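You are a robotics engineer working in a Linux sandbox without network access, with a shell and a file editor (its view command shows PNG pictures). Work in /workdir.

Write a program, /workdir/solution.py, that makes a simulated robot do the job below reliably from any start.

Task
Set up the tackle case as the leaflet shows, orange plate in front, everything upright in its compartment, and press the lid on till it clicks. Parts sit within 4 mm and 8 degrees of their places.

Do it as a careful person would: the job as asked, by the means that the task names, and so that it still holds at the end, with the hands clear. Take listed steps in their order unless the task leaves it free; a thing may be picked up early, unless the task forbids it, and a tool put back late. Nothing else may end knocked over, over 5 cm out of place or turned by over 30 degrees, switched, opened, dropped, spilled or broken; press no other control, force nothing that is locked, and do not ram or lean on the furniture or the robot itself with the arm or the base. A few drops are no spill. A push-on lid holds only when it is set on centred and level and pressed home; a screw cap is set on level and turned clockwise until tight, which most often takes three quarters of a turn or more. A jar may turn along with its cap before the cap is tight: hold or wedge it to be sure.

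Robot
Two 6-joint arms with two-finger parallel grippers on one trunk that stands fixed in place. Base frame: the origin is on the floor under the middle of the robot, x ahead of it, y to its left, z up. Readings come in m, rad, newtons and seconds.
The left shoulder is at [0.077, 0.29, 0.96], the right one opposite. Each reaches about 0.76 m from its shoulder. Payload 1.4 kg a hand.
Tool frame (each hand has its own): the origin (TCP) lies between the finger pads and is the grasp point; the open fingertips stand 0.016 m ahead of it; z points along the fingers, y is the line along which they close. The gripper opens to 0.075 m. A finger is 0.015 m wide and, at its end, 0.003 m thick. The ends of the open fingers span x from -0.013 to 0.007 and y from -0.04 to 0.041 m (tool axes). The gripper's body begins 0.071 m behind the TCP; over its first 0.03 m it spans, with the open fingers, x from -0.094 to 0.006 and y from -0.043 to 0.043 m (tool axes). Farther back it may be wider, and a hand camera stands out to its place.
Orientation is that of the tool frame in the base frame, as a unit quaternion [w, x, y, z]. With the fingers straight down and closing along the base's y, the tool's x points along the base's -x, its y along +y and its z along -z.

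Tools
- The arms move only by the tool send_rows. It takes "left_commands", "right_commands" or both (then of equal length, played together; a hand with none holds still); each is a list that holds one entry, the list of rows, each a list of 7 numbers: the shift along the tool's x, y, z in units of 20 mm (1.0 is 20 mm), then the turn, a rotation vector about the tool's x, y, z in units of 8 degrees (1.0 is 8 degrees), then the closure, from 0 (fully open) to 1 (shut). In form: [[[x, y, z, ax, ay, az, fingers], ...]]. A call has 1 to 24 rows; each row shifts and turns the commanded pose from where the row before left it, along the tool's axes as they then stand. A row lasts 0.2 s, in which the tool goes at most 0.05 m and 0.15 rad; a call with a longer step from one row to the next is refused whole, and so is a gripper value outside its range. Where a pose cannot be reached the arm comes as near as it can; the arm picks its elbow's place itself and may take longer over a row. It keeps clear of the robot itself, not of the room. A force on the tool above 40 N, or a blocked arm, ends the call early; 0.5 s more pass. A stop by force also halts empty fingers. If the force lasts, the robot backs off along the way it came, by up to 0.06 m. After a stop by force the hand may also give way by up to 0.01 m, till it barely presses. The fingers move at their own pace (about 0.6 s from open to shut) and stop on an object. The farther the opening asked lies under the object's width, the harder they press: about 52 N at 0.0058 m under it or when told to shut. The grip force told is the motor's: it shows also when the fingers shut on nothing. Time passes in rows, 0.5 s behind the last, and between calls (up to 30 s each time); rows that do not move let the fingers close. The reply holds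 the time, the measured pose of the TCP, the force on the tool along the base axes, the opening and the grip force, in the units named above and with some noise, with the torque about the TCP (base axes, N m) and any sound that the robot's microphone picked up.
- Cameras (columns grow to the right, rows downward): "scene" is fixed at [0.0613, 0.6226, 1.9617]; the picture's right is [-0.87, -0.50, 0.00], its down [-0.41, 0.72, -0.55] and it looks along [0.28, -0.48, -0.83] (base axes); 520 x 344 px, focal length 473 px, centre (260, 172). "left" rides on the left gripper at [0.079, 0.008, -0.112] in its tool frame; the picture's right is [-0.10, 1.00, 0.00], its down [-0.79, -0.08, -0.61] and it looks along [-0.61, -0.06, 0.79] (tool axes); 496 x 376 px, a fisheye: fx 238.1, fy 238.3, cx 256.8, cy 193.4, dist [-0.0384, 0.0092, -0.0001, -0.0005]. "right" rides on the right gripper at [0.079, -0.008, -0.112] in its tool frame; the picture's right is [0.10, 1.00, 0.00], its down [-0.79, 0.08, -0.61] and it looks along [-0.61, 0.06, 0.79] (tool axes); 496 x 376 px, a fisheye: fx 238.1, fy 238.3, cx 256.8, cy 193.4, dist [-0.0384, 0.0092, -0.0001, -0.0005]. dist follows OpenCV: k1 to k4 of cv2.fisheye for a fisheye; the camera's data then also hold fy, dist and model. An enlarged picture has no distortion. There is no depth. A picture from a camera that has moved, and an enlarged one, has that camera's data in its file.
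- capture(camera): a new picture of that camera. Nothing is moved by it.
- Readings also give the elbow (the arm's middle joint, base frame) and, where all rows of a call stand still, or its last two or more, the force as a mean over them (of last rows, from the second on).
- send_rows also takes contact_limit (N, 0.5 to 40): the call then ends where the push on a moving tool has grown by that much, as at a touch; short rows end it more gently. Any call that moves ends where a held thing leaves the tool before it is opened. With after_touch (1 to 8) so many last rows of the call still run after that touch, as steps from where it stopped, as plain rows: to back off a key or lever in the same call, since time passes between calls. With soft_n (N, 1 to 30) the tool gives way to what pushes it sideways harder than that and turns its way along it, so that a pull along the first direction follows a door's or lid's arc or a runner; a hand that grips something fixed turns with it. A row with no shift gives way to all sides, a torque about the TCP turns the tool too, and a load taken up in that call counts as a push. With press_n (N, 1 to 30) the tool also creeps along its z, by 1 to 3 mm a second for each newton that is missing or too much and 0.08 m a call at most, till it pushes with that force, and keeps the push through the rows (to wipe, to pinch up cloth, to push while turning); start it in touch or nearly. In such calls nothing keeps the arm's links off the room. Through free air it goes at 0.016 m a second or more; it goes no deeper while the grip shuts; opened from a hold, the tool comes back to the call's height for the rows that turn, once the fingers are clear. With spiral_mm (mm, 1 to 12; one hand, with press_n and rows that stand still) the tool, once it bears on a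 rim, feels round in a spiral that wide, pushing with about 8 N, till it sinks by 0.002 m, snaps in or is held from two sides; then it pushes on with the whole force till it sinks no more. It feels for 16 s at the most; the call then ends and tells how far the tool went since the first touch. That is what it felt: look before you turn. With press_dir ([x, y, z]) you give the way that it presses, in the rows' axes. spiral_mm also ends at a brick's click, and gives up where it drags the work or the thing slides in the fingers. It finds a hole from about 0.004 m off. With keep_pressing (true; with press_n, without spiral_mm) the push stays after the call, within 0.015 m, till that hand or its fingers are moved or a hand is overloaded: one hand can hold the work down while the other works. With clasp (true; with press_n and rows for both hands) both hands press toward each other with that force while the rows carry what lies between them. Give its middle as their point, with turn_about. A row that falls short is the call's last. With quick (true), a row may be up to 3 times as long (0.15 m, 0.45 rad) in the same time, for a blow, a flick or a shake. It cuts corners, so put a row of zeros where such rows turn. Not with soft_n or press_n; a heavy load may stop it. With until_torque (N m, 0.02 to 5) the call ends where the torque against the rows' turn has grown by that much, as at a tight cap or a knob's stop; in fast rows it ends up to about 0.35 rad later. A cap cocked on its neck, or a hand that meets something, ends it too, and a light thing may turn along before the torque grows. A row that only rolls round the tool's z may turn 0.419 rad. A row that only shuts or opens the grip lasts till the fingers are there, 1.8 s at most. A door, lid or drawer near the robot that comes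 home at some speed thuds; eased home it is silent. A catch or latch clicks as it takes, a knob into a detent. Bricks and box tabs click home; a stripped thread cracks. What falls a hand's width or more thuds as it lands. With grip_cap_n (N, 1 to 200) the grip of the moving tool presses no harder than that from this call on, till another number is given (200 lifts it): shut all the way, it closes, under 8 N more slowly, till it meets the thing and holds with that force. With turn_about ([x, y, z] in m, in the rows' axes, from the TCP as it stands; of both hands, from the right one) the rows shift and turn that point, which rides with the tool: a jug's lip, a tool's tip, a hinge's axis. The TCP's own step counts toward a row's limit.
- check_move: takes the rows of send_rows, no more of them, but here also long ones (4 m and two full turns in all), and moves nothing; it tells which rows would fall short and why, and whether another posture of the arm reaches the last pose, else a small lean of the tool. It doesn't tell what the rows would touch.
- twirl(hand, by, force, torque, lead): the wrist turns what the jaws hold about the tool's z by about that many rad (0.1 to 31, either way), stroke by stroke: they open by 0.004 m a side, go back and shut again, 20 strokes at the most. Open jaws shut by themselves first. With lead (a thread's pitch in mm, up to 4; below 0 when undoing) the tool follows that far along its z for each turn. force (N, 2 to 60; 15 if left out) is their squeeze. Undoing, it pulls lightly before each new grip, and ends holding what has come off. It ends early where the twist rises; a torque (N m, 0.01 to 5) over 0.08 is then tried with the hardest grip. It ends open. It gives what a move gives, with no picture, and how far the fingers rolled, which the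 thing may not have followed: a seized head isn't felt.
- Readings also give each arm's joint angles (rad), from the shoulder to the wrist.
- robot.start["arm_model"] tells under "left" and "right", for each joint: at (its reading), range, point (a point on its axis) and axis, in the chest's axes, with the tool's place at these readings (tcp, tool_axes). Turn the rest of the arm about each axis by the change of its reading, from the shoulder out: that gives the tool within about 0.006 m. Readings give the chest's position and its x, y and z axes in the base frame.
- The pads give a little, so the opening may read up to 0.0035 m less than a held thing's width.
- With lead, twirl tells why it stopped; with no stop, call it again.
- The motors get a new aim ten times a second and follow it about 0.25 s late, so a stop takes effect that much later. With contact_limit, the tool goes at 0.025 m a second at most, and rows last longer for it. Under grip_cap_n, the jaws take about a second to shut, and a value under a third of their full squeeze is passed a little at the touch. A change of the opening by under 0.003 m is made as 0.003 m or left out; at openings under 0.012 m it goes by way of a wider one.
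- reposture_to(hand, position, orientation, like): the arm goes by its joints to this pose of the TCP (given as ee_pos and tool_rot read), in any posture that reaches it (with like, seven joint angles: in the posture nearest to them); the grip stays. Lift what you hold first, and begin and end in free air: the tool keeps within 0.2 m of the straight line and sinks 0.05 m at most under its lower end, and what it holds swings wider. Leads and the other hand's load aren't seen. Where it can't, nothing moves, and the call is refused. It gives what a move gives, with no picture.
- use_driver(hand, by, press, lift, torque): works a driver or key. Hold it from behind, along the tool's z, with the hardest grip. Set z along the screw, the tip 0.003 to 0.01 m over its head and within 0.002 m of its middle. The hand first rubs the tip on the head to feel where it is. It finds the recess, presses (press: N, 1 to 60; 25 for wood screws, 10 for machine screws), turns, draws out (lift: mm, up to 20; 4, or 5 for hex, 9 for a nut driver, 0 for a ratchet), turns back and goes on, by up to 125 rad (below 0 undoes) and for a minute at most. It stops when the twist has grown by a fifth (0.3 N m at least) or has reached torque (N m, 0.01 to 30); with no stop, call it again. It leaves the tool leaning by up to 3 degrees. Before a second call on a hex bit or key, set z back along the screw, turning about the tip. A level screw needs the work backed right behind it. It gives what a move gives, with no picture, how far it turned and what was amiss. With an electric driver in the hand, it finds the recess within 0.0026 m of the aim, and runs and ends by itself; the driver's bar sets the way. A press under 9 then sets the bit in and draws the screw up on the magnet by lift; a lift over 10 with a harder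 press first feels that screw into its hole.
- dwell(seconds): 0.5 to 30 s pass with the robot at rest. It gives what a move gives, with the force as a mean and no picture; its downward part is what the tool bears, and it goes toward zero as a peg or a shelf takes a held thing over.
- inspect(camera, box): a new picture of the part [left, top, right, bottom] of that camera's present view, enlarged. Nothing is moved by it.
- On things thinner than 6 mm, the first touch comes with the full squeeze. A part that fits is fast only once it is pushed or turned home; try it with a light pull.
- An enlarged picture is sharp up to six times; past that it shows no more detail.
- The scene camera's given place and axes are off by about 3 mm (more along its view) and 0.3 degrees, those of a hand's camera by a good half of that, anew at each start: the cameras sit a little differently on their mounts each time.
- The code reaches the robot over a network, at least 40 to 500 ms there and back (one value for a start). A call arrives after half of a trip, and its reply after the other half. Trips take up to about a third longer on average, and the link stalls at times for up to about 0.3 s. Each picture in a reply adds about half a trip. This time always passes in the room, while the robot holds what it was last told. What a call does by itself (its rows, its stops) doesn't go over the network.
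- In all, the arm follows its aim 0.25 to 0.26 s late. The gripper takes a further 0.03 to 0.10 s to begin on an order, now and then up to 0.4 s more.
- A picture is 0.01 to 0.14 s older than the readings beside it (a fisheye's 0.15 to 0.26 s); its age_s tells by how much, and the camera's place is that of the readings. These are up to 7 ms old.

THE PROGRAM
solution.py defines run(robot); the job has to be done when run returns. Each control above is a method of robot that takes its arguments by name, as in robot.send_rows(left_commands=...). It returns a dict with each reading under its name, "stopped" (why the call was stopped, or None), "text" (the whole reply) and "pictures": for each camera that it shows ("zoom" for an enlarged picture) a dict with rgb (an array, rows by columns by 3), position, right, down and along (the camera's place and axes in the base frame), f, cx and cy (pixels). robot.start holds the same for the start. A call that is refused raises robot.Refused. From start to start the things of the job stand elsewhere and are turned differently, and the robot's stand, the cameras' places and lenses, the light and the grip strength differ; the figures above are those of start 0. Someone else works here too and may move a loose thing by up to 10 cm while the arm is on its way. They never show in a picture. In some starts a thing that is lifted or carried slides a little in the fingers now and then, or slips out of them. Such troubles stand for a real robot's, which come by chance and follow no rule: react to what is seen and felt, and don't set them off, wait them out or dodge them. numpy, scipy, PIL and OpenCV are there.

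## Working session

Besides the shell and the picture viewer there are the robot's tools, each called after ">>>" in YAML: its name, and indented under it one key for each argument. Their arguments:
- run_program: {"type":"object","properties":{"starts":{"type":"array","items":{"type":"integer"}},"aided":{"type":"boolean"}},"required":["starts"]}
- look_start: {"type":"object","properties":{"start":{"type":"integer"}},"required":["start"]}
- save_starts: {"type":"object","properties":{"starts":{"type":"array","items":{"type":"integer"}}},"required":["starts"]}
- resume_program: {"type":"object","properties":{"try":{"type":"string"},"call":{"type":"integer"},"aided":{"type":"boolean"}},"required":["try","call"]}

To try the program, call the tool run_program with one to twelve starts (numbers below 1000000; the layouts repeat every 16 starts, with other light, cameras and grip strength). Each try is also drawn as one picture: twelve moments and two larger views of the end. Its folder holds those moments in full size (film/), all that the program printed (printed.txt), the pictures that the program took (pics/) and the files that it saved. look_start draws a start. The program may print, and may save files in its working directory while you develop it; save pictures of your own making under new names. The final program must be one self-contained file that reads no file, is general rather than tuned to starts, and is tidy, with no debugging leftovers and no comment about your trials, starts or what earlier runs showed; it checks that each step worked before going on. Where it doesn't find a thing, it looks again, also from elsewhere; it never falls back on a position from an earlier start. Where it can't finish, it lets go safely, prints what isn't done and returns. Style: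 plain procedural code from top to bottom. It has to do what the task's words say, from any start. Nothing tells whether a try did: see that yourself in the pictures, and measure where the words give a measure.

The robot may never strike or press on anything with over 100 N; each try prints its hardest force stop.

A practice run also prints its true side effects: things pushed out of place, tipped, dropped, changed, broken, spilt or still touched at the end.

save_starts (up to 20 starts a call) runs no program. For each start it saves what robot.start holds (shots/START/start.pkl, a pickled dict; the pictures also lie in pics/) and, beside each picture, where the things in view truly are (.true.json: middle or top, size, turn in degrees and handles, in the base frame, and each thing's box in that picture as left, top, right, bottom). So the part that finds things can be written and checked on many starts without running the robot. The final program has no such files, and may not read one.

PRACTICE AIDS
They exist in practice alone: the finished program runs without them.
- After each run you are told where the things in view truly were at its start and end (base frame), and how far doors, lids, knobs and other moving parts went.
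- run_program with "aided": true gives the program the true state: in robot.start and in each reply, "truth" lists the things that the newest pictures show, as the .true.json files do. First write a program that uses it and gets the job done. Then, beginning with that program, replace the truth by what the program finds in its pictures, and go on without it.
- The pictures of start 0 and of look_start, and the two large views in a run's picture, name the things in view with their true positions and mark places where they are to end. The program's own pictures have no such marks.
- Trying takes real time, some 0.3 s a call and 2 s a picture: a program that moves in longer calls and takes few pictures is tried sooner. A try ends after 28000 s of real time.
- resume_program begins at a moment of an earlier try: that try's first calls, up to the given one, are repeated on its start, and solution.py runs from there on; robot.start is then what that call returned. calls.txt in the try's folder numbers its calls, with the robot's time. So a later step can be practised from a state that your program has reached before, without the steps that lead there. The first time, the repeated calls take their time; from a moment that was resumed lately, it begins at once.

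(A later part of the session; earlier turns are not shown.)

```bash
cd /workdir; cat src/a_base.py src/b_cam.py
```

```text
"""Sets up the tackle case as the leaflet shows and presses its lid on.

Lengths are in metres. The world frame is the robot's base frame, raised so that the table top is z = 0.
The case frame has x towards the back row (the orange plate is at -x) and y to the left.
"""
from itertools import islice, product
from types import SimpleNamespace

import cv2
import numpy as np
from scipy import ndimage
from scipy.spatial.transform import Rotation

DEG = np.pi / 180
inv = np.linalg.inv
norm = np.linalg.norm


class Unfinished(Exception):
    """A step could not be done."""


class Slipped(Exception):
    """What a hand held has left its fingers; the argument is its arm."""


# ---------------------------------------------------------------- poses

def about(axis, angle):
    """Rotation matrices about a coordinate axis."""
    angle = np.asarray(angle, float)
    R = np.zeros(angle.shape + (3, 3))
    i, j = (axis + 1) % 3, (axis + 2) % 3
    R[..., axis, axis] = 1
    R[..., i, i] = R[..., j, j] = np.cos(angle)
    R[..., j, i], R[..., i, j] = np.sin(angle), -np.sin(angle)
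    return R


def pose(point, R=np.eye(3)):
    point = np.asarray(point, float)
    T = np.zeros(np.broadcast_shapes(point.shape[:-1], R.shape[:-2]) + (4, 4))
    T[..., :3, :3], T[..., :3, 3], T[..., 3, 3] = R, point, 1
    return T


def flat(x, y, yaw=0.0, z=0.0):
    """Pose of something that stands level."""
    return pose(np.stack(np.broadcast_arrays(x, y, z), -1), about(2, yaw))


def nudge(step):
    """Pose from a shift and a rotation vector."""
    step = np.array(step, float)
    return pose(step[..., :3], Rotation.from_rotvec(step[..., 3:]).as_matrix())


def offset(T):
    """Shift and rotation vector of a pose."""
    return np.concatenate([T[..., :3, 3], Rotation.from_matrix(T[..., :3, :3]).as_rotvec()], -1)


def gap(A, B):
    """Shift and turn from B to A, in world axes."""
    turn = Rotation.from_matrix(A[..., :3, :3] @ B[:3, :3].T).as_rotvec()
    return np.concatenate([A[..., :3, 3] - B[:3, 3], turn], -1)


def apart(A, B, shift, turn):
    """Whether two poses differ by more than that shift or turn."""
    return np.any(np.abs(gap(A, B)) > np.repeat([shift, turn], 3), -1)


def apply(T, points):
    return points @ np.swapaxes(T[..., :3, :3], -1, -2) + T[..., None, :3, 3]


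def raised(T, height):
    return pose([0, 0, height]) @ T


def heading(T):
    return np.arctan2(T[..., 1, 0], T[..., 0, 0])


def wrap(angle, period=2 * np.pi):
    return (angle + period / 2) % period - period / 2


def attitude(yaw, lean, tip=0.0):
    """Tool axes: the fingers point down, lean towards yaw and close across it."""
    return about(2, yaw) @ about(0, tip) @ about(1, np.pi - np.asarray(lean))


def grid(*axes):
    return np.stack(np.meshgrid(*axes, indexing="ij"), -1).reshape(-1, len(axes))


# ---------------------------------------------------------------- arms

JOINTS = [0, 1, 3, 4, 5, 6]
JOINT_ZERO = np.array([0, 0, 0, 0, np.pi / 2, 0])
JOINT_LOW = np.array([-1.6, -1.0, 0.42, -1.41, -1.35, -1.93])
JOINT_HIGH = np.array([1.6, 1.9, 2.8, 1.41, 1.35, 1.93])
FRICTION_LAG = np.array([0.0042, 0.014, 0.0075, 0.006, 0.0065, 0.006])
BIAS_LIMIT = np.array([0.009, 0.025, 0.025, 0.017, 0.009, 0.009])
FULL_OPENING = 0.075
TABLE_GUESS = 0.74
BACKLASH = np.array([0.0027, 0.0002, 0.0009, 0.001, 0.0003, 0.0011])
TYPICAL_SAG = np.array([0.025, 0.019, 0.031])

# Why an arm is not where it is read: joint offsets, sag, the stand of its base, the seat of its camera, and
# a rest that wanders with the posture. One Kalman filter holds these for both arms, and the case's x, y, yaw.
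OFFSETS, SAG, STAND, MOUNT, WANDER = slice(0, 6), slice(6, 9), slice(9, 15), slice(15, 21), slice(21, 27)
ERROR_SPREAD = 0.001 * np.array([9, 11, 9, 45, 22, 40, 8, 8, 8, 14, 3, 1, 3, 9, 0.1,
                                 1.1, 1.1, 2.8, 2.2, 2.2, 2.2, 0.6, 0.6, 0.6, 1.2, 1.2, 1.2])
CASE_STATE = slice(54, 57)


def read_pose(reply, hand):
    turn = Rotation.from_quat(np.roll(reply[hand + "_tool_rot"], -1))
    return pose(reply[hand + "_ee_pos"], turn.as_matrix())


def camera_pose(picture):
    axes = np.stack([picture["right"], picture["down"], picture["along"]], 1)
    return pose(picture["position"], Rotation.from_matrix(axes).as_matrix())


def make_arm(start, hand):
    """Link lengths and camera mount of one arm, from the robot's own description."""
    model = start["arm_model"][hand]
    side = 1 if hand == "left" else -1
    sign = np.array([-side, 1, 1, 1, -side, -side])
    point = np.array(model["point"])[JOINTS]
    at = (np.array(model["at"])[JOINTS] - JOINT_ZERO) * sign
    axis = np.array(model["axis"][5])
    wrist = point[4] + axis * ((point[5] - point[4]) @ axis)
    bones = np.diff([point[1], point[2], point[3], wrist], axis=0)
    links = norm(bones, axis=1)
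    mount = inv(read_pose(start, hand)) @ camera_pose(start["pictures"][hand])
    return SimpleNamespace(
        hand=hand, side=side, sign=sign, links=links, mount=mount,
        base=np.r_[point[0, :2], point[1, 2]] + start["chest position"], jut=norm(point[1, :2] - point[0, :2]),
        crook=at[2] - np.arccos(bones[0] @ bones[1] / links[0] / links[1]),
        tcp=np.array(model["tool_axes"]) @ (model["tcp"] - wrist), lens=start["pictures"][hand],
        errors=np.arange(27) + 27 * (side < 0), q=at, aim=at, bias=np.zeros(6),
        link=at, way=np.zeros(6), closure=0.0, width=FULL_OPENING, in_step=False, held=None, cast=0, post=None)


def link_angles(arm, q):
    return np.cumsum(q[..., 1:4], -1) - [0, arm.crook, 0]


def forward(arm, q):
    """Tool pose at joint angles q."""
    angles = link_angles(arm, q)
    out, up = arm.jut + np.sin(angles) @ arm.links, np.cos(angles) @ arm.links
    R = about(2, q[..., 0]) @ about(1, angles[..., 2]) @ about(0, q[..., 4]) @ about(2, q[..., 5])
    wrist = arm.base + np.stack([out * np.cos(q[..., 0]), out * np.sin(q[..., 0]), up], -1)
    return pose(wrist + R @ arm.tcp, R)


def inverse(arm, T, least_elbow=0.0):
    """Joint angles for tool poses T. Rather than bend the elbow less than that, the tool falls short at its height."""
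    wrist = T[..., :3, 3] - T[..., :3, :3] @ arm.tcp - arm.base
    azimuth = np.arctan2(wrist[..., 1], wrist[..., 0])
    M = about(2, -azimuth) @ T[..., :3, :3]
    pitch = np.arctan2(M[..., 0, 2], M[..., 2, 2]) % (2 * np.pi)
    upper, fore, last = arm.links
    out = np.hypot(wrist[..., 0], wrist[..., 1]) - arm.jut - last * np.sin(pitch)
    up = wrist[..., 2] - last * np.cos(pitch)
    span = upper ** 2 + fore ** 2 + 2 * upper * fore * np.cos(np.maximum(least_elbow - arm.crook, 0))
    out = np.minimum(out, np.sqrt(np.maximum(span - up ** 2, 0)))
    bend = np.arccos(np.clip((out ** 2 + up ** 2 - upper ** 2 - fore ** 2) / (2 * upper * fore), -1, 1))
    shoulder = np.arctan2(out, up) - np.arctan2(fore * np.sin(bend), upper + fore * np.cos(bend))
    elbow = bend + arm.crook
    return np.stack([azimuth, shoulder, elbow, pitch - shoulder - elbow,
                     -np.arcsin(np.clip(M[..., 1, 2], -1, 1)), np.arctan2(M[..., 1, 0], M[..., 1, 1])], -1)


def joint_error(arm, q, way, errors):
    """True minus read joint angles, after moving that way."""
    levers = np.sin(link_angles(arm, q)) * (arm.links + [0, 0, 0.056]) @ np.tri(3)
    return errors[..., OFFSETS] + ((TYPICAL_SAG + errors[..., SAG]) * levers) @ np.eye(6)[1:4] - BACKLASH * way


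def stand(arm, errors):
    return pose(arm.base) @ nudge(errors[..., STAND]) @ pose(-arm.base)


def tool_pose(w, arm, state=None):
    """Where the tool truly is."""
    errors = (w.state if state is None else state)[..., arm.errors]
    q = arm.q + joint_error(arm, arm.q, arm.way, errors)
    return stand(arm, errors) @ forward(arm, q) @ nudge(errors[..., WANDER])


def eye_pose(w, arm, state=None):
    """Where the hand's camera truly is."""
    errors = (w.state if state is None else state)[..., arm.errors]
    return tool_pose(w, arm, state) @ arm.mount @ nudge(errors[..., MOUNT])


def joints_for(w, arm, T, way=0):
    """Joint readings at which the tool truly is at T."""
    errors = w.state[arm.errors]
    q = inverse(arm, inv(stand(arm, errors)) @ T @ inv(nudge(errors[WANDER])))
    return q - joint_error(arm, q - errors[OFFSETS], way, errors)


def case_pose(w, state=None):
    return flat(*np.moveaxis((w.state if state is None else state)[..., CASE_STATE], -1, 0))


def loosen_case(w, shift, turn):
    """Admits that the case may have moved by about that much."""
    w.spread[CASE_STATE, CASE_STATE] += np.diag([shift, shift, turn]) ** 2


def correct(w, misses, noise):
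    """Kalman update that brings misses(state) towards zero; misses takes a stack of states."""
    state = w.state
    for _ in range(3):
        miss, H = slopes(misses, state)
        gain = w.spread @ H.T @ inv(H @ w.spread @ H.T + noise)
        state = w.state - gain @ (miss + H @ (w.state - state))
    keep = np.eye(len(state)) - gain @ H
    w.state, w.spread = state, keep @ w.spread @ keep.T + gain @ noise @ gain.T


def slopes(function, x):
    values = function(np.vstack([x, x + 1e-6 * np.eye(len(x))]))
    return values[0], (values[1:] - values[0]).T / 1e-6


def note_posture(w, arm, q, tool):
    """Takes joint readings, refined by the finer reading of the tool's pose."""
    miss, J = slopes(lambda q: gap(forward(arm, q), tool) * np.repeat([1, 0.25], 3), q)
    q = q - np.linalg.solve(J.T @ J + 0.0003 * np.eye(6), J.T @ miss)
    keep, wander = np.exp(-norm(q - arm.q) / 1.5), arm.errors[WANDER]
    w.state[wander] *= keep
    w.spread[wander] *= keep
    w.spread[:, wander] *= keep
    w.spread[wander, wander] += (1 - keep ** 2) * ERROR_SPREAD[WANDER] ** 2
    arm.q, arm.link = q, np.clip(arm.link, q - BACKLASH, q + BACKLASH)
    arm.way = (q - arm.link) / BACKLASH


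def take_readings(w, reply):
    for arm in w.arms:
        q = (np.array(reply[arm.hand + "_joint angles"])[JOINTS] - JOINT_ZERO) * arm.sign
        note_posture(w, arm, q, read_pose(reply, arm.hand))
        arm.width = reply[arm.hand + "_gripper_width"]


def begin(robot):
    """All that is known of the world, w. It is upset once anything has fallen. It grows restless, and varies its
    choices, as a step is repeated. The table reaches from edge to back."""
    arms = [make_arm(robot.start, hand) for hand in ("left", "right")]
    w = SimpleNamespace(
        robot=robot, arms=arms, places=leaflet(), things=[], rack=[], tried=[], heard="",
        upset=False, restless=0, random=np.random.default_rng(0), edge=0.24, back=None, middle=None, stand=None,
        state=np.zeros(57), spread=np.diag(np.r_[ERROR_SPREAD, ERROR_SPREAD, 0.1, 0.1, 1]) ** 2)
    heights = [arm.errors[STAND][2] for arm in arms]
    w.state[heights] = -TABLE_GUESS
    w.spread[np.ix_(heights, heights)] += 0.003 ** 2
    take_readings(w, robot.start)
    return w


# ---------------------------------------------------------------- motion

def send(w, arm, aims, rest=1, **options):
    """Commands the arm through joint aims, then rests some rows. Tells whether it ran to the end."""
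    rows, T = [], forward(arm, arm.aim)
    for aim in np.clip(aims, JOINT_LOW, JOINT_HIGH):
        step = gap(forward(arm, aim), T)
        stride = np.clip(0.25 * (min(aim[2], arm.aim[2]) - arm.crook), 0.04, 0.125)
        count = int(max(norm(step[:3]) / 0.042, norm(step[3:]) / 0.125, abs(aim[2] - arm.aim[2]) / stride)) + 1
        for U in forward(arm, np.linspace(arm.aim, aim, count + 1)[1:]):
            rows.append([*(offset(inv(T) @ U) / np.repeat([0.02, 8 * DEG], 3)), arm.closure])
            T = U
        arm.aim = aim
    rows += [[0] * 6 + [arm.closure]] * rest
    for part in np.array_split(np.array(rows, float), (len(rows) + 23) // 24):
        reply = w.robot.send_rows(**{arm.hand + "_commands": [part.tolist()]}, **options)
        take_readings(w, reply)
        w.heard += reply.get("heard") or ""
        stopped = reply["stopped"] or "out of reach" in reply["text"] or arm.q[2] < arm.crook
        if stopped:
            for each in w.arms:
                each.aim, each.in_step = each.q, False
        if arm.held and arm.width < arm.held.sort.thinnest:
            raise Slipped(arm)
        if stopped:
            return False
    return True


def drive(w, arm, path, free, **options):
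    """Runs the joints through a path, aiming past their friction. A move in free air teaches the aims' bias."""
    aims, last, way = [], arm.q, np.zeros(6)
    for q in path:
        moves = np.abs(q - last) > 0.0005
        reverses = moves & (way * (q - last) < 0)
        arm.link = np.where(reverses, np.clip(arm.link, last - BACKLASH, last + BACKLASH), arm.link)
        way, last = np.where(moves, np.sign(q - last), way), np.where(moves, q, last)
        aims.append(q + arm.bias + way * FRICTION_LAG)
    done = send(w, arm, aims, **options)
    if done and free:
        short = np.abs(way) * np.clip(path[-1] - arm.q, -0.02, 0.02)
        arm.bias = np.clip(arm.bias + 0.22 * short, -BIAS_LIMIT, BIAS_LIMIT)
    return done


def glide(w, arm, *targets, pace=0.03, free=True, **options):
    """Moves the tool in straight lines through true poses. A load that is level at both ends stays level."""
    path, start = [], arm.q
    for T in targets:
        goal = joints_for(w, arm, T, arm.way)
        goal = np.clip(joints_for(w, arm, T, np.where(np.abs(goal - start) > 0.001, np.sign(goal - start), arm.way)),
                       JOINT_LOW, JOINT_HIGH)
        A, B = forward(arm, start), forward(arm, goal)
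        length = max(norm(B[:3, 3] - A[:3, 3]), 0.3 * np.abs(goal - start).max())
        share = np.sin(np.linspace(0, np.pi / 2, int(1.4 * length / pace) + 3)[1:])[:, None]
        joints = start + share * (goal - start)
        poses = forward(arm, joints)
        poses[:, :3, 3] = A[:3, 3] + share * (B - A)[:3, 3]
        if arm.held:
            first, up = (A @ arm.held.pose)[:3, 2], (poses @ arm.held.pose)[:, :3, 2]
            levelling = Rotation.from_rotvec(np.cross(up, first + share * (up[-1] - first)))
            poses[:, :3, :3] = levelling.as_matrix() @ poses[:, :3, :3]
        path += list(inverse(arm, poses, np.minimum(joints[:, 2], 1.0)))
        start = goal
    return drive(w, arm, path, free, **options)


def inch(w, arm, T, slack=0.0004, pace=0.006, free=True, **options):
    """A short move to a true pose. A joint that would gain less than slack stays at rest, held by its friction."""
    need = joints_for(w, arm, T, arm.way) - arm.q
    J = slopes(lambda q: gap(forward(arm, q), forward(arm, arm.q)) * np.repeat([1, 0.06], 3), arm.q)[1]
    chosen = grid(*[[0, 1]] * 6)
    steps = np.linalg.pinv(J * chosen[:, None]) @ J @ need * chosen
    step = steps[np.argmin((((steps - need) @ J.T) ** 2).sum(1) + slack ** 2 * chosen.sum(1))]
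    play = BACKLASH * (np.sign(step) - arm.way) * (step != 0)
    share = np.linspace(0, 1, int(norm(J[:3] @ step) / pace) + 2)[1:, None]
    return drive(w, arm, arm.q + play + share * step, free, **options)


def get_in_step(w, arm):
< truncated lines 352-423 >
...SE_HALF[1] - WALL / 2], across)[:, ::-1]
    wall = np.repeat(np.arange(6), [45] * 4 + [33] * 2)
    heights = RIM - 0.0008 - 0.001 * np.isin(wall, (1, 2))
    return np.c_[np.vstack([long_walls, ends]), heights], np.eye(3)[(wall < 4) * 1], wall


# ---------------------------------------------------------------- pictures

WOOD = np.array([5.13, 4.92, 4.57])


def pixels(lens, points):
    """Pixels of points in the camera's frame."""
    sideways, depth = points[..., :2], points[..., 2:]
    if lens.get("model") != "fisheye":
        return [lens["cx"], lens["cy"]] + lens["f"] * sideways / np.maximum(depth, 1e-3)
    radius = norm(sideways, axis=-1, keepdims=True) + 1e-12
    angle = np.minimum(np.arctan2(radius, depth), 1.6)
    angle = angle * np.polyval([*lens["dist"][::-1], 1], angle ** 2)
    return [lens["cx"], lens["cy"]] + sideways / radius * angle * [lens["f"], lens["fy"]]


def project(view, points):
    return pixels(view.lens, apply(inv(view.pose), points))


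def on_level(view, uv, height):
    """Where the rays through pixels meet a level plane."""
    lens = view.lens
    plane = (uv - [lens["cx"], lens["cy"]]) / [lens["f"], lens.get("fy", lens["f"])]
    if lens.get("model") == "fisheye":
        radius = angle = norm(plane, axis=-1, keepdims=True) + 1e-12
        for _ in range(4):
            angle = radius / np.polyval([*lens["dist"][::-1], 1], angle ** 2)
        plane = plane / radius * np.tan(np.minimum(angle, 1.5))
    rays = np.concatenate([plane, np.ones_like(plane[..., :1])], -1) @ view.pose[:3, :3].T
    return view.pose[:3, 3] + rays * (height - view.pose[2, 3]) / np.minimum(rays[..., 2:], -1e-3)


def sample(image, uv):
    uv = (uv - 0.5).astype(np.float32)
    return cv2.remap(image, uv[..., 0], uv[..., 1], cv2.INTER_LINEAR, borderMode=cv2.BORDER_REPLICATE)


def cover(view, parts, margin=0):
    """Mask of the picture that convex point sets hide."""
    mask = np.zeros(view.rgb.shape[:2], np.uint8)
    for part in parts:
        edges = np.linspace(part[:, None], part[None], 5).reshape(-1, 3) if len(part) < 20 else part
        corners = np.clip(project(view, edges), -3000, 3000).astype(np.int32)
        cv2.fillConvexPoly(mask, cv2.convexHull(corners), 1)
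    return cv2.dilate(mask, np.ones((2 * margin + 1,) * 2, np.uint8))


def snap(w, arm, target=None, radius=0.05):
    """A picture from a hand's camera; with a target point, an enlarged one of that radius around it."""
    if target is None:
        picture = w.robot.capture(camera=arm.hand)["pictures"][arm.hand]
    else:
        seen = apply(inv(eye_pose(w, arm)), target[None])[0]
        half = min(arm.lens["f"] * radius / norm(seen), 150)
        middle = np.clip(pixels(arm.lens, seen), half, np.array(arm.lens["rgb"].shape[1::-1]) - half)
        box = [int(v) for v in (*(middle - half), *(middle + half))]
        picture = w.robot.inspect(camera=arm.hand, box=box)["pictures"]["zoom"]
    note_posture(w, arm, arm.q, camera_pose(picture) @ inv(arm.mount))
    view = SimpleNamespace(arm=arm, lens=picture, rgb=picture["rgb"], pose=eye_pose(w, arm), tints={})
    view.log = np.log(cv2.GaussianBlur(view.rgb.astype(np.float32), (0, 0), 0.6) + 4) - np.float32(arm.cast)
    in_the_way = []
    for each in w.arms:
        parts = hand_parts(each.width)[:5 if each is arm else 6]
        if each.held and target is None:
            parts += [apply(each.held.pose, shape) for _, shape in each.held.sort.parts if shape is not CLEAR_PLATE]
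        parts = [apply(tool_pose(w, each), part) for part in parts]
        in_the_way += [part for part in parts if each is arm or apply(inv(view.pose), part)[:, 2].min() > 0.02]
    view.blind = cover(view, in_the_way, int(picture["f"] / 100))
    if target is None:
        v, u = np.indices(view.blind.shape)
        view.blind[np.hypot(u - picture["cx"], v - picture["cy"]) > 1.01 * picture["f"]] = 1
    view.case = cover(view, [apply(case_pose(w), block(*np.outer(CASE_HALF, [-1, 1]), [0, RIM]))], 2)
    view.blind[:2] = view.blind[-2:] = view.blind[:, :2] = view.blind[:, -2:] = 1
    return view


def tint(view, colour):
    """By how much each pixel passes as that colour; below zero it does not."""
    if colour not in view.tints:
        red, green, blue = np.moveaxis(view.log, 2, 0)
        a, b = red - green, blue - green
        margins = {
            "red": lambda: [a - 0.68, b + 0.5],
            "pink": lambda: [2 * (a - 0.32), 0.78 - a, 2 * (b + 0.13), 2 * (0.3 - b), red - 4.4],
            "purple": lambda: [2 * (a - 0.06), b - 0.2],
            "blue": lambda: [2 * (-0.08 - a), b - 0.2],
            "teal": lambda: [-0.25 - a, b + 0.28, 0.28 - b],
            "green": lambda: [-0.17 - a, -0.27 - b],
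            "yellow": lambda: [np.maximum(-0.62 - b, np.minimum(-0.3 - b, 3 * (0.1 - a))),
                               2 * (0.29 - 0.22 * b - a), a + 0.1],
            "orange": lambda: [2 * (a - 0.5), 2 * (a - 0.29 + 0.22 * b), -0.5 - b, red - 3.9],
            "black": lambda: [np.maximum(4.45 - red, np.minimum(4.85 - red, 2 * (b + 0.12)) - view.case),
                              2 * (0.33 - a), 2 * (a + 0.2), 2 * (0.24 - b)],
            "grey": lambda: [2 * (0.37 - np.abs(a - b)), 2 * (0.22 - np.abs(a)), red - 4.0],
            "wood": lambda: [a - 0.12, 0.34 - a, -0.22 - b, b + 0.6, red - 4.5],
        }
        view.tints[colour] = np.min(margins[colour](), 0)
    return view.tints[colour]


def balance(w, arm):
    """Finds a camera's colour cast from the wooden table under it."""
    view = snap(w, arm)
    uv = project(view, grid(np.arange(0.38, 0.75, 0.01), np.arange(-0.55, 0.55, 0.01), [0]))[:, None]
    colours = sample(view.log, uv)[sample(view.blind, uv) == 0]
    arm.cast = np.median(colours[colours[:, 0] - colours[:, 2] > 0.3], 0) - WOOD


def table_edge(views):
    """How far ahead the table begins: there the colour along its plane turns warm and bright."""
    xs, steps = np.arange(0.2, 0.44, 0.003), []
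    points = grid(xs, np.arange(-0.4, 0.41, 0.02), [0]).reshape(len(xs), -1, 3)
    for view in views:
        uv = project(view, points)
        warmth, seen = sample(view.log, uv) @ [2, 0, -1], sample(view.blind, uv) == 0
        steps.append(np.clip(warmth[3:] - warmth[:-3], -0.3, 0.3) * seen[3:] * seen[:-3])
    return xs[np.hstack(steps).sum(1).argmax() + 2]


def seat_camera(w, arm, views):
    """Finds how the camera sits on the hand, from where the open fingertips show in several pictures."""
    light = np.exp(np.median([view.log[..., 0] for view in views], 0))
    tips = np.array([[0.0052, side * (arm.width / 2 + 0.0018), 0.015] for side in (-1, 1)])
    found = []
    for u, v in pixels(arm.lens, apply(inv(arm.mount), tips)).astype(int) - 12:
        window = light[v:v + 24, u:u + 24]
        dark, bright = np.percentile(window, 5), np.median(window[:4])
        finger = np.clip(2 * (bright - window) / max(bright - dark, 1) - 0.5, 0, 1)
        labels = ndimage.label(finger > 0.1)[0]
        finger *= labels == labels[-1, finger[-1].argmax()]
        rows = finger.sum(1) + 1e-6
        tip = finger * np.clip((14 - np.cumsum(rows)) / rows + 1, 0, 1)[:, None] + 1e-9
        found.append(np.array(ndimage.center_of_mass(tip))[::-1] + [u + 0.5, v + 0.5])

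    def misses(state):
        seen = apply(inv(arm.mount @ nudge(state[:, arm.errors[MOUNT]])), tips)
        return (pixels(arm.lens, seen) - found).reshape(-1, 4)

    if np.abs(misses(w.state[None])).max() < 9:
        correct(w, misses, 0.3 ** 2 * np.eye(4))


def consensus(w, strength, reach, rates):
    """The unknowns, each of spread 1, that bring most points onto strong edges. Each point has a row of
    strengths from -reach to reach, and a row of rates at which the unknowns move it."""
    count, guesses = strength.shape[1], w.random.normal(size=(3000, 6))
    for stage in range(9):
        blurred = ndimage.gaussian_filter1d(strength, max(count / 8 * 0.62 ** stage, 0.8), axis=1)
        blurred[:, [0, -1]] = 0
        index = np.clip(np.rint((guesses @ rates.T / reach + 1) * (count - 1) / 2).astype(int), 0, count - 1)
        score = blurred[np.arange(len(rates)), index].sum(1) * np.exp(-0.01 * (guesses ** 2).sum(1))
        best = guesses[np.argsort(-score)[:40]]
        a, b, c = best[w.random.integers(0, 40, (3, 600))]
        guesses = np.vstack([best, a + 0.6 * (b - c) + w.random.normal(size=a.shape) * 0.1 * 0.6 ** stage])
    return best[0]


# ---------------------------------------------------------------- the case as a calibration target

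def rim_profiles(view, grey, T, reach):
    """Looks across each visible rim point for a bright stripe, with the case at T in the camera's frame.

    Returns the steps across (pixels), the stripe's strength there, how a nudge of the case moves each
    point across, and each point's wall.
    """
    points, along, wall = rim_points()
    uv = pixels(view.lens, apply(T, points))
    rates = np.stack([pixels(view.lens, apply(T, points + 1e-5 * e)) - uv for e in np.eye(3)], 1) / 1e-5
    normal = (rates * along[..., None]).sum(1)[:, ::-1] * [-1, 1]
    normal /= norm(normal, axis=1, keepdims=True) + 1e-9
    rates = (rates * normal[:, None]).sum(2)
    half = np.maximum(np.abs((rates[:, :2] * along[:, 1::-1]).sum(1)) * WALL / 2, 0.7)[:, None]
    steps = np.arange(-reach, reach + 0.01, 0.25 if reach < 4 else 0.5)
    rise, fall = [sample(grey, uv[:, None] + normal[:, None] * (steps + side * (half - 0.7))[..., None])
                  - sample(grey, uv[:, None] + normal[:, None] * (steps + side * (half + 0.7))[..., None])
                  for side in (-1, 1)]
    seen = (sample(view.blind, uv[:, None])[:, 0] == 0) & (apply(T, points)[:, 2] > 0.02)
    return steps, rise[seen], fall[seen], np.c_[rates, np.cross(points, rates)][seen], wall[seen]


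def fit_rim(w, view, T, spread):
    """Fits the rim of the case to a picture, from pose T in the camera's frame with that covariance.

    Returns the pose, its information matrix, and the share of each wall that agrees (nan: not in view).
    """
    grey = cv2.GaussianBlur(np.log(view.rgb[..., 1:].mean(2, dtype=np.float32) + 10), (0, 0), 0.6)
    root, J = np.linalg.cholesky(spread), rim_profiles(view, grey, T, 1)[3]
    if len(J) < 40:
        return T, np.zeros((6, 6)), np.full(6, np.nan)
    reach = int(np.clip(2.5 * np.percentile(norm(J @ root, axis=1), 80), 5, 60))
    steps, rise, fall, J, _ = rim_profiles(view, grey, T, reach)
    stripe = np.clip(rise + fall + np.minimum(rise, fall), 0, 0.3)
    prior, start, T = inv(spread), T, T @ nudge(root @ consensus(w, stripe, reach, J @ root))
    for reach in (3.5, 2.5, 2, 1.5, 1.5):
        steps, rise, fall, J, wall = rim_profiles(view, grey, T, reach)
        peak = np.clip((rise + fall).argmax(1), 1, len(steps) - 2)
        left, top, right = np.take_along_axis(rise + fall, peak[:, None] + [-1, 0, 1], 1).T
        miss = steps[peak] + np.clip((left - right) / np.minimum(left - 2 * top + right, -1e-9), -2, 2) / 8
        trust = np.clip(top / 0.15, 0, 1) ** 2 * (np.abs(steps[peak]) < reach - 0.3)
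        step = np.zeros(6)
        for _ in range(5):
            weight = 4 * trust / (1 + ((miss - J @ step) / 0.4) ** 2)
            information = J.T @ (J * weight[:, None])
            step = np.linalg.solve(information + prior, J.T @ (weight * miss) - prior @ offset(inv(start) @ T))
        T = T @ nudge(step)
    agrees = (np.abs(miss - J @ step) < 0.7) & (trust > 0.2)
    return T, information, np.array([agrees[wall == k].mean() if (wall == k).sum() > 9 else np.nan for k in range(6)])


def best_row(w, view, fit):
    """The rows look alike, so a fit from afar is tried a row to each side as well."""
    spread = np.diag(np.repeat([0.004, 0.01], 3)) ** 2
    fits = [fit] + [fit_rim(w, view, fit[0] @ pose([shift, 0, 0]), spread) for shift in (-ROW, ROW)]
    return max(fits, key=lambda fit: np.nansum(fit[2]))


def case_misses(w, arm, T):
    """How far the case lies from pose T in the camera's frame, as a function of the filter's state."""
    return lambda state: offset(inv(eye_pose(w, arm, state) @ T) @ case_pose(w, state))


def rim_holds(shares):
    """Whether a fit is borne out by enough walls to pin the case down."""
    seen = ~np.isnan(shares)
    return seen[:4].sum() > 1 and seen[4:].any() and shares[seen].min() > 0.25 and shares[seen].mean() > 0.65


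def absorb(w, view, T, information):
    """Corrects the arm's errors and the case's place from the case's pose T in the camera's frame."""
    noise = 1.5 * inv(information + np.eye(6)) + np.diag(np.repeat([0.0001, 0.0003], 3)) ** 2
    miss, H = slopes(case_misses(w, view.arm, T), w.state)
    if miss @ np.linalg.solve(H @ w.spread @ H.T + noise, miss) > 40:
        loosen_case(w, 0.01, 0.05)
    correct(w, case_misses(w, view.arm, T), noise)
    view.pose = eye_pose(w, view.arm)


def track_case(w, view):
    """Looks for the case where it is expected. Tells whether it is there."""
    T = inv(view.pose) @ case_pose(w)
    H = slopes(case_misses(w, view.arm, T), w.state)[1]
    spread = 2 * H @ w.spread @ H.T + np.diag(np.repeat([0.0015, 0.003], 3)) ** 2
    fit = fit_rim(w, view, T, spread)
    T, information, shares = best_row(w, view, fit) if spread[0, 0] > 0.01 ** 2 else fit
    if rim_holds(shares):
        absorb(w, view, T, information)
    return rim_holds(shares)


def spot_case(w, view):
    """Looks for the case anywhere in a picture: a grey oblong with the right rim. Tells whether it is there."""
    cell = 0.006
    xs, ys = np.arange(0.2, 0.95, cell), np.arange(-0.6, 0.6, cell)
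    uv = project(view, grid(xs, ys, [0.03]).reshape(len(xs), len(ys), 3))
    grey = np.where(sample(view.blind, uv) > 0, 0, np.where(sample(tint(view, "grey"), uv) > 0, 1, -1))
    span, yaws, scores = np.arange(-32, 33) * cell, w.state[CASE_STATE][2] + np.arange(-90, 90, 7.5) * DEG, []
    for yaw in yaws:
        beyond = (np.abs(grid(span, span) @ about(2, yaw)[:2, :2]) - CASE_HALF - 0.005).max(1)
        pattern = np.select([beyond < 0, beyond < 0.03], [1.0, -1.0]).reshape(65, 65)
        scores.append(cv2.filter2D(grey.astype(np.float32), -1, pattern, borderType=cv2.BORDER_CONSTANT))
    scores, fits = np.array(scores), []
    for _ in range(3):
        k, i, j = np.unravel_index(scores.argmax(), scores.shape)
        scores[:, max(i - 20, 0):i + 20, max(j - 20, 0):j + 20] = -np.inf
        for along in (0, -0.02, 0.02):
            guess = inv(view.pose) @ flat(xs[i], ys[j], yaws[k]) @ pose([along, 0, 0])
            fits.append(fit_rim(w, view, guess, np.diag([0.01, 0.012, 0.01, 0.04, 0.04, 0.07]) ** 2))
        good = [fit for fit in fits if rim_holds(fit[2]) and np.sum(fit[2] > 0.5) >= 5]
        if good:
            T, information, _ = best_row(w, view, max(good, key=lambda fit: np.nansum(fit[2])))
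            w.state[CASE_STATE] = *(view.pose @ T)[:2, 3], heading(view.pose @ T)
            loosen_case(w, 0.1, 1)
            absorb(w, view, T, information)
            return True
    return False
```

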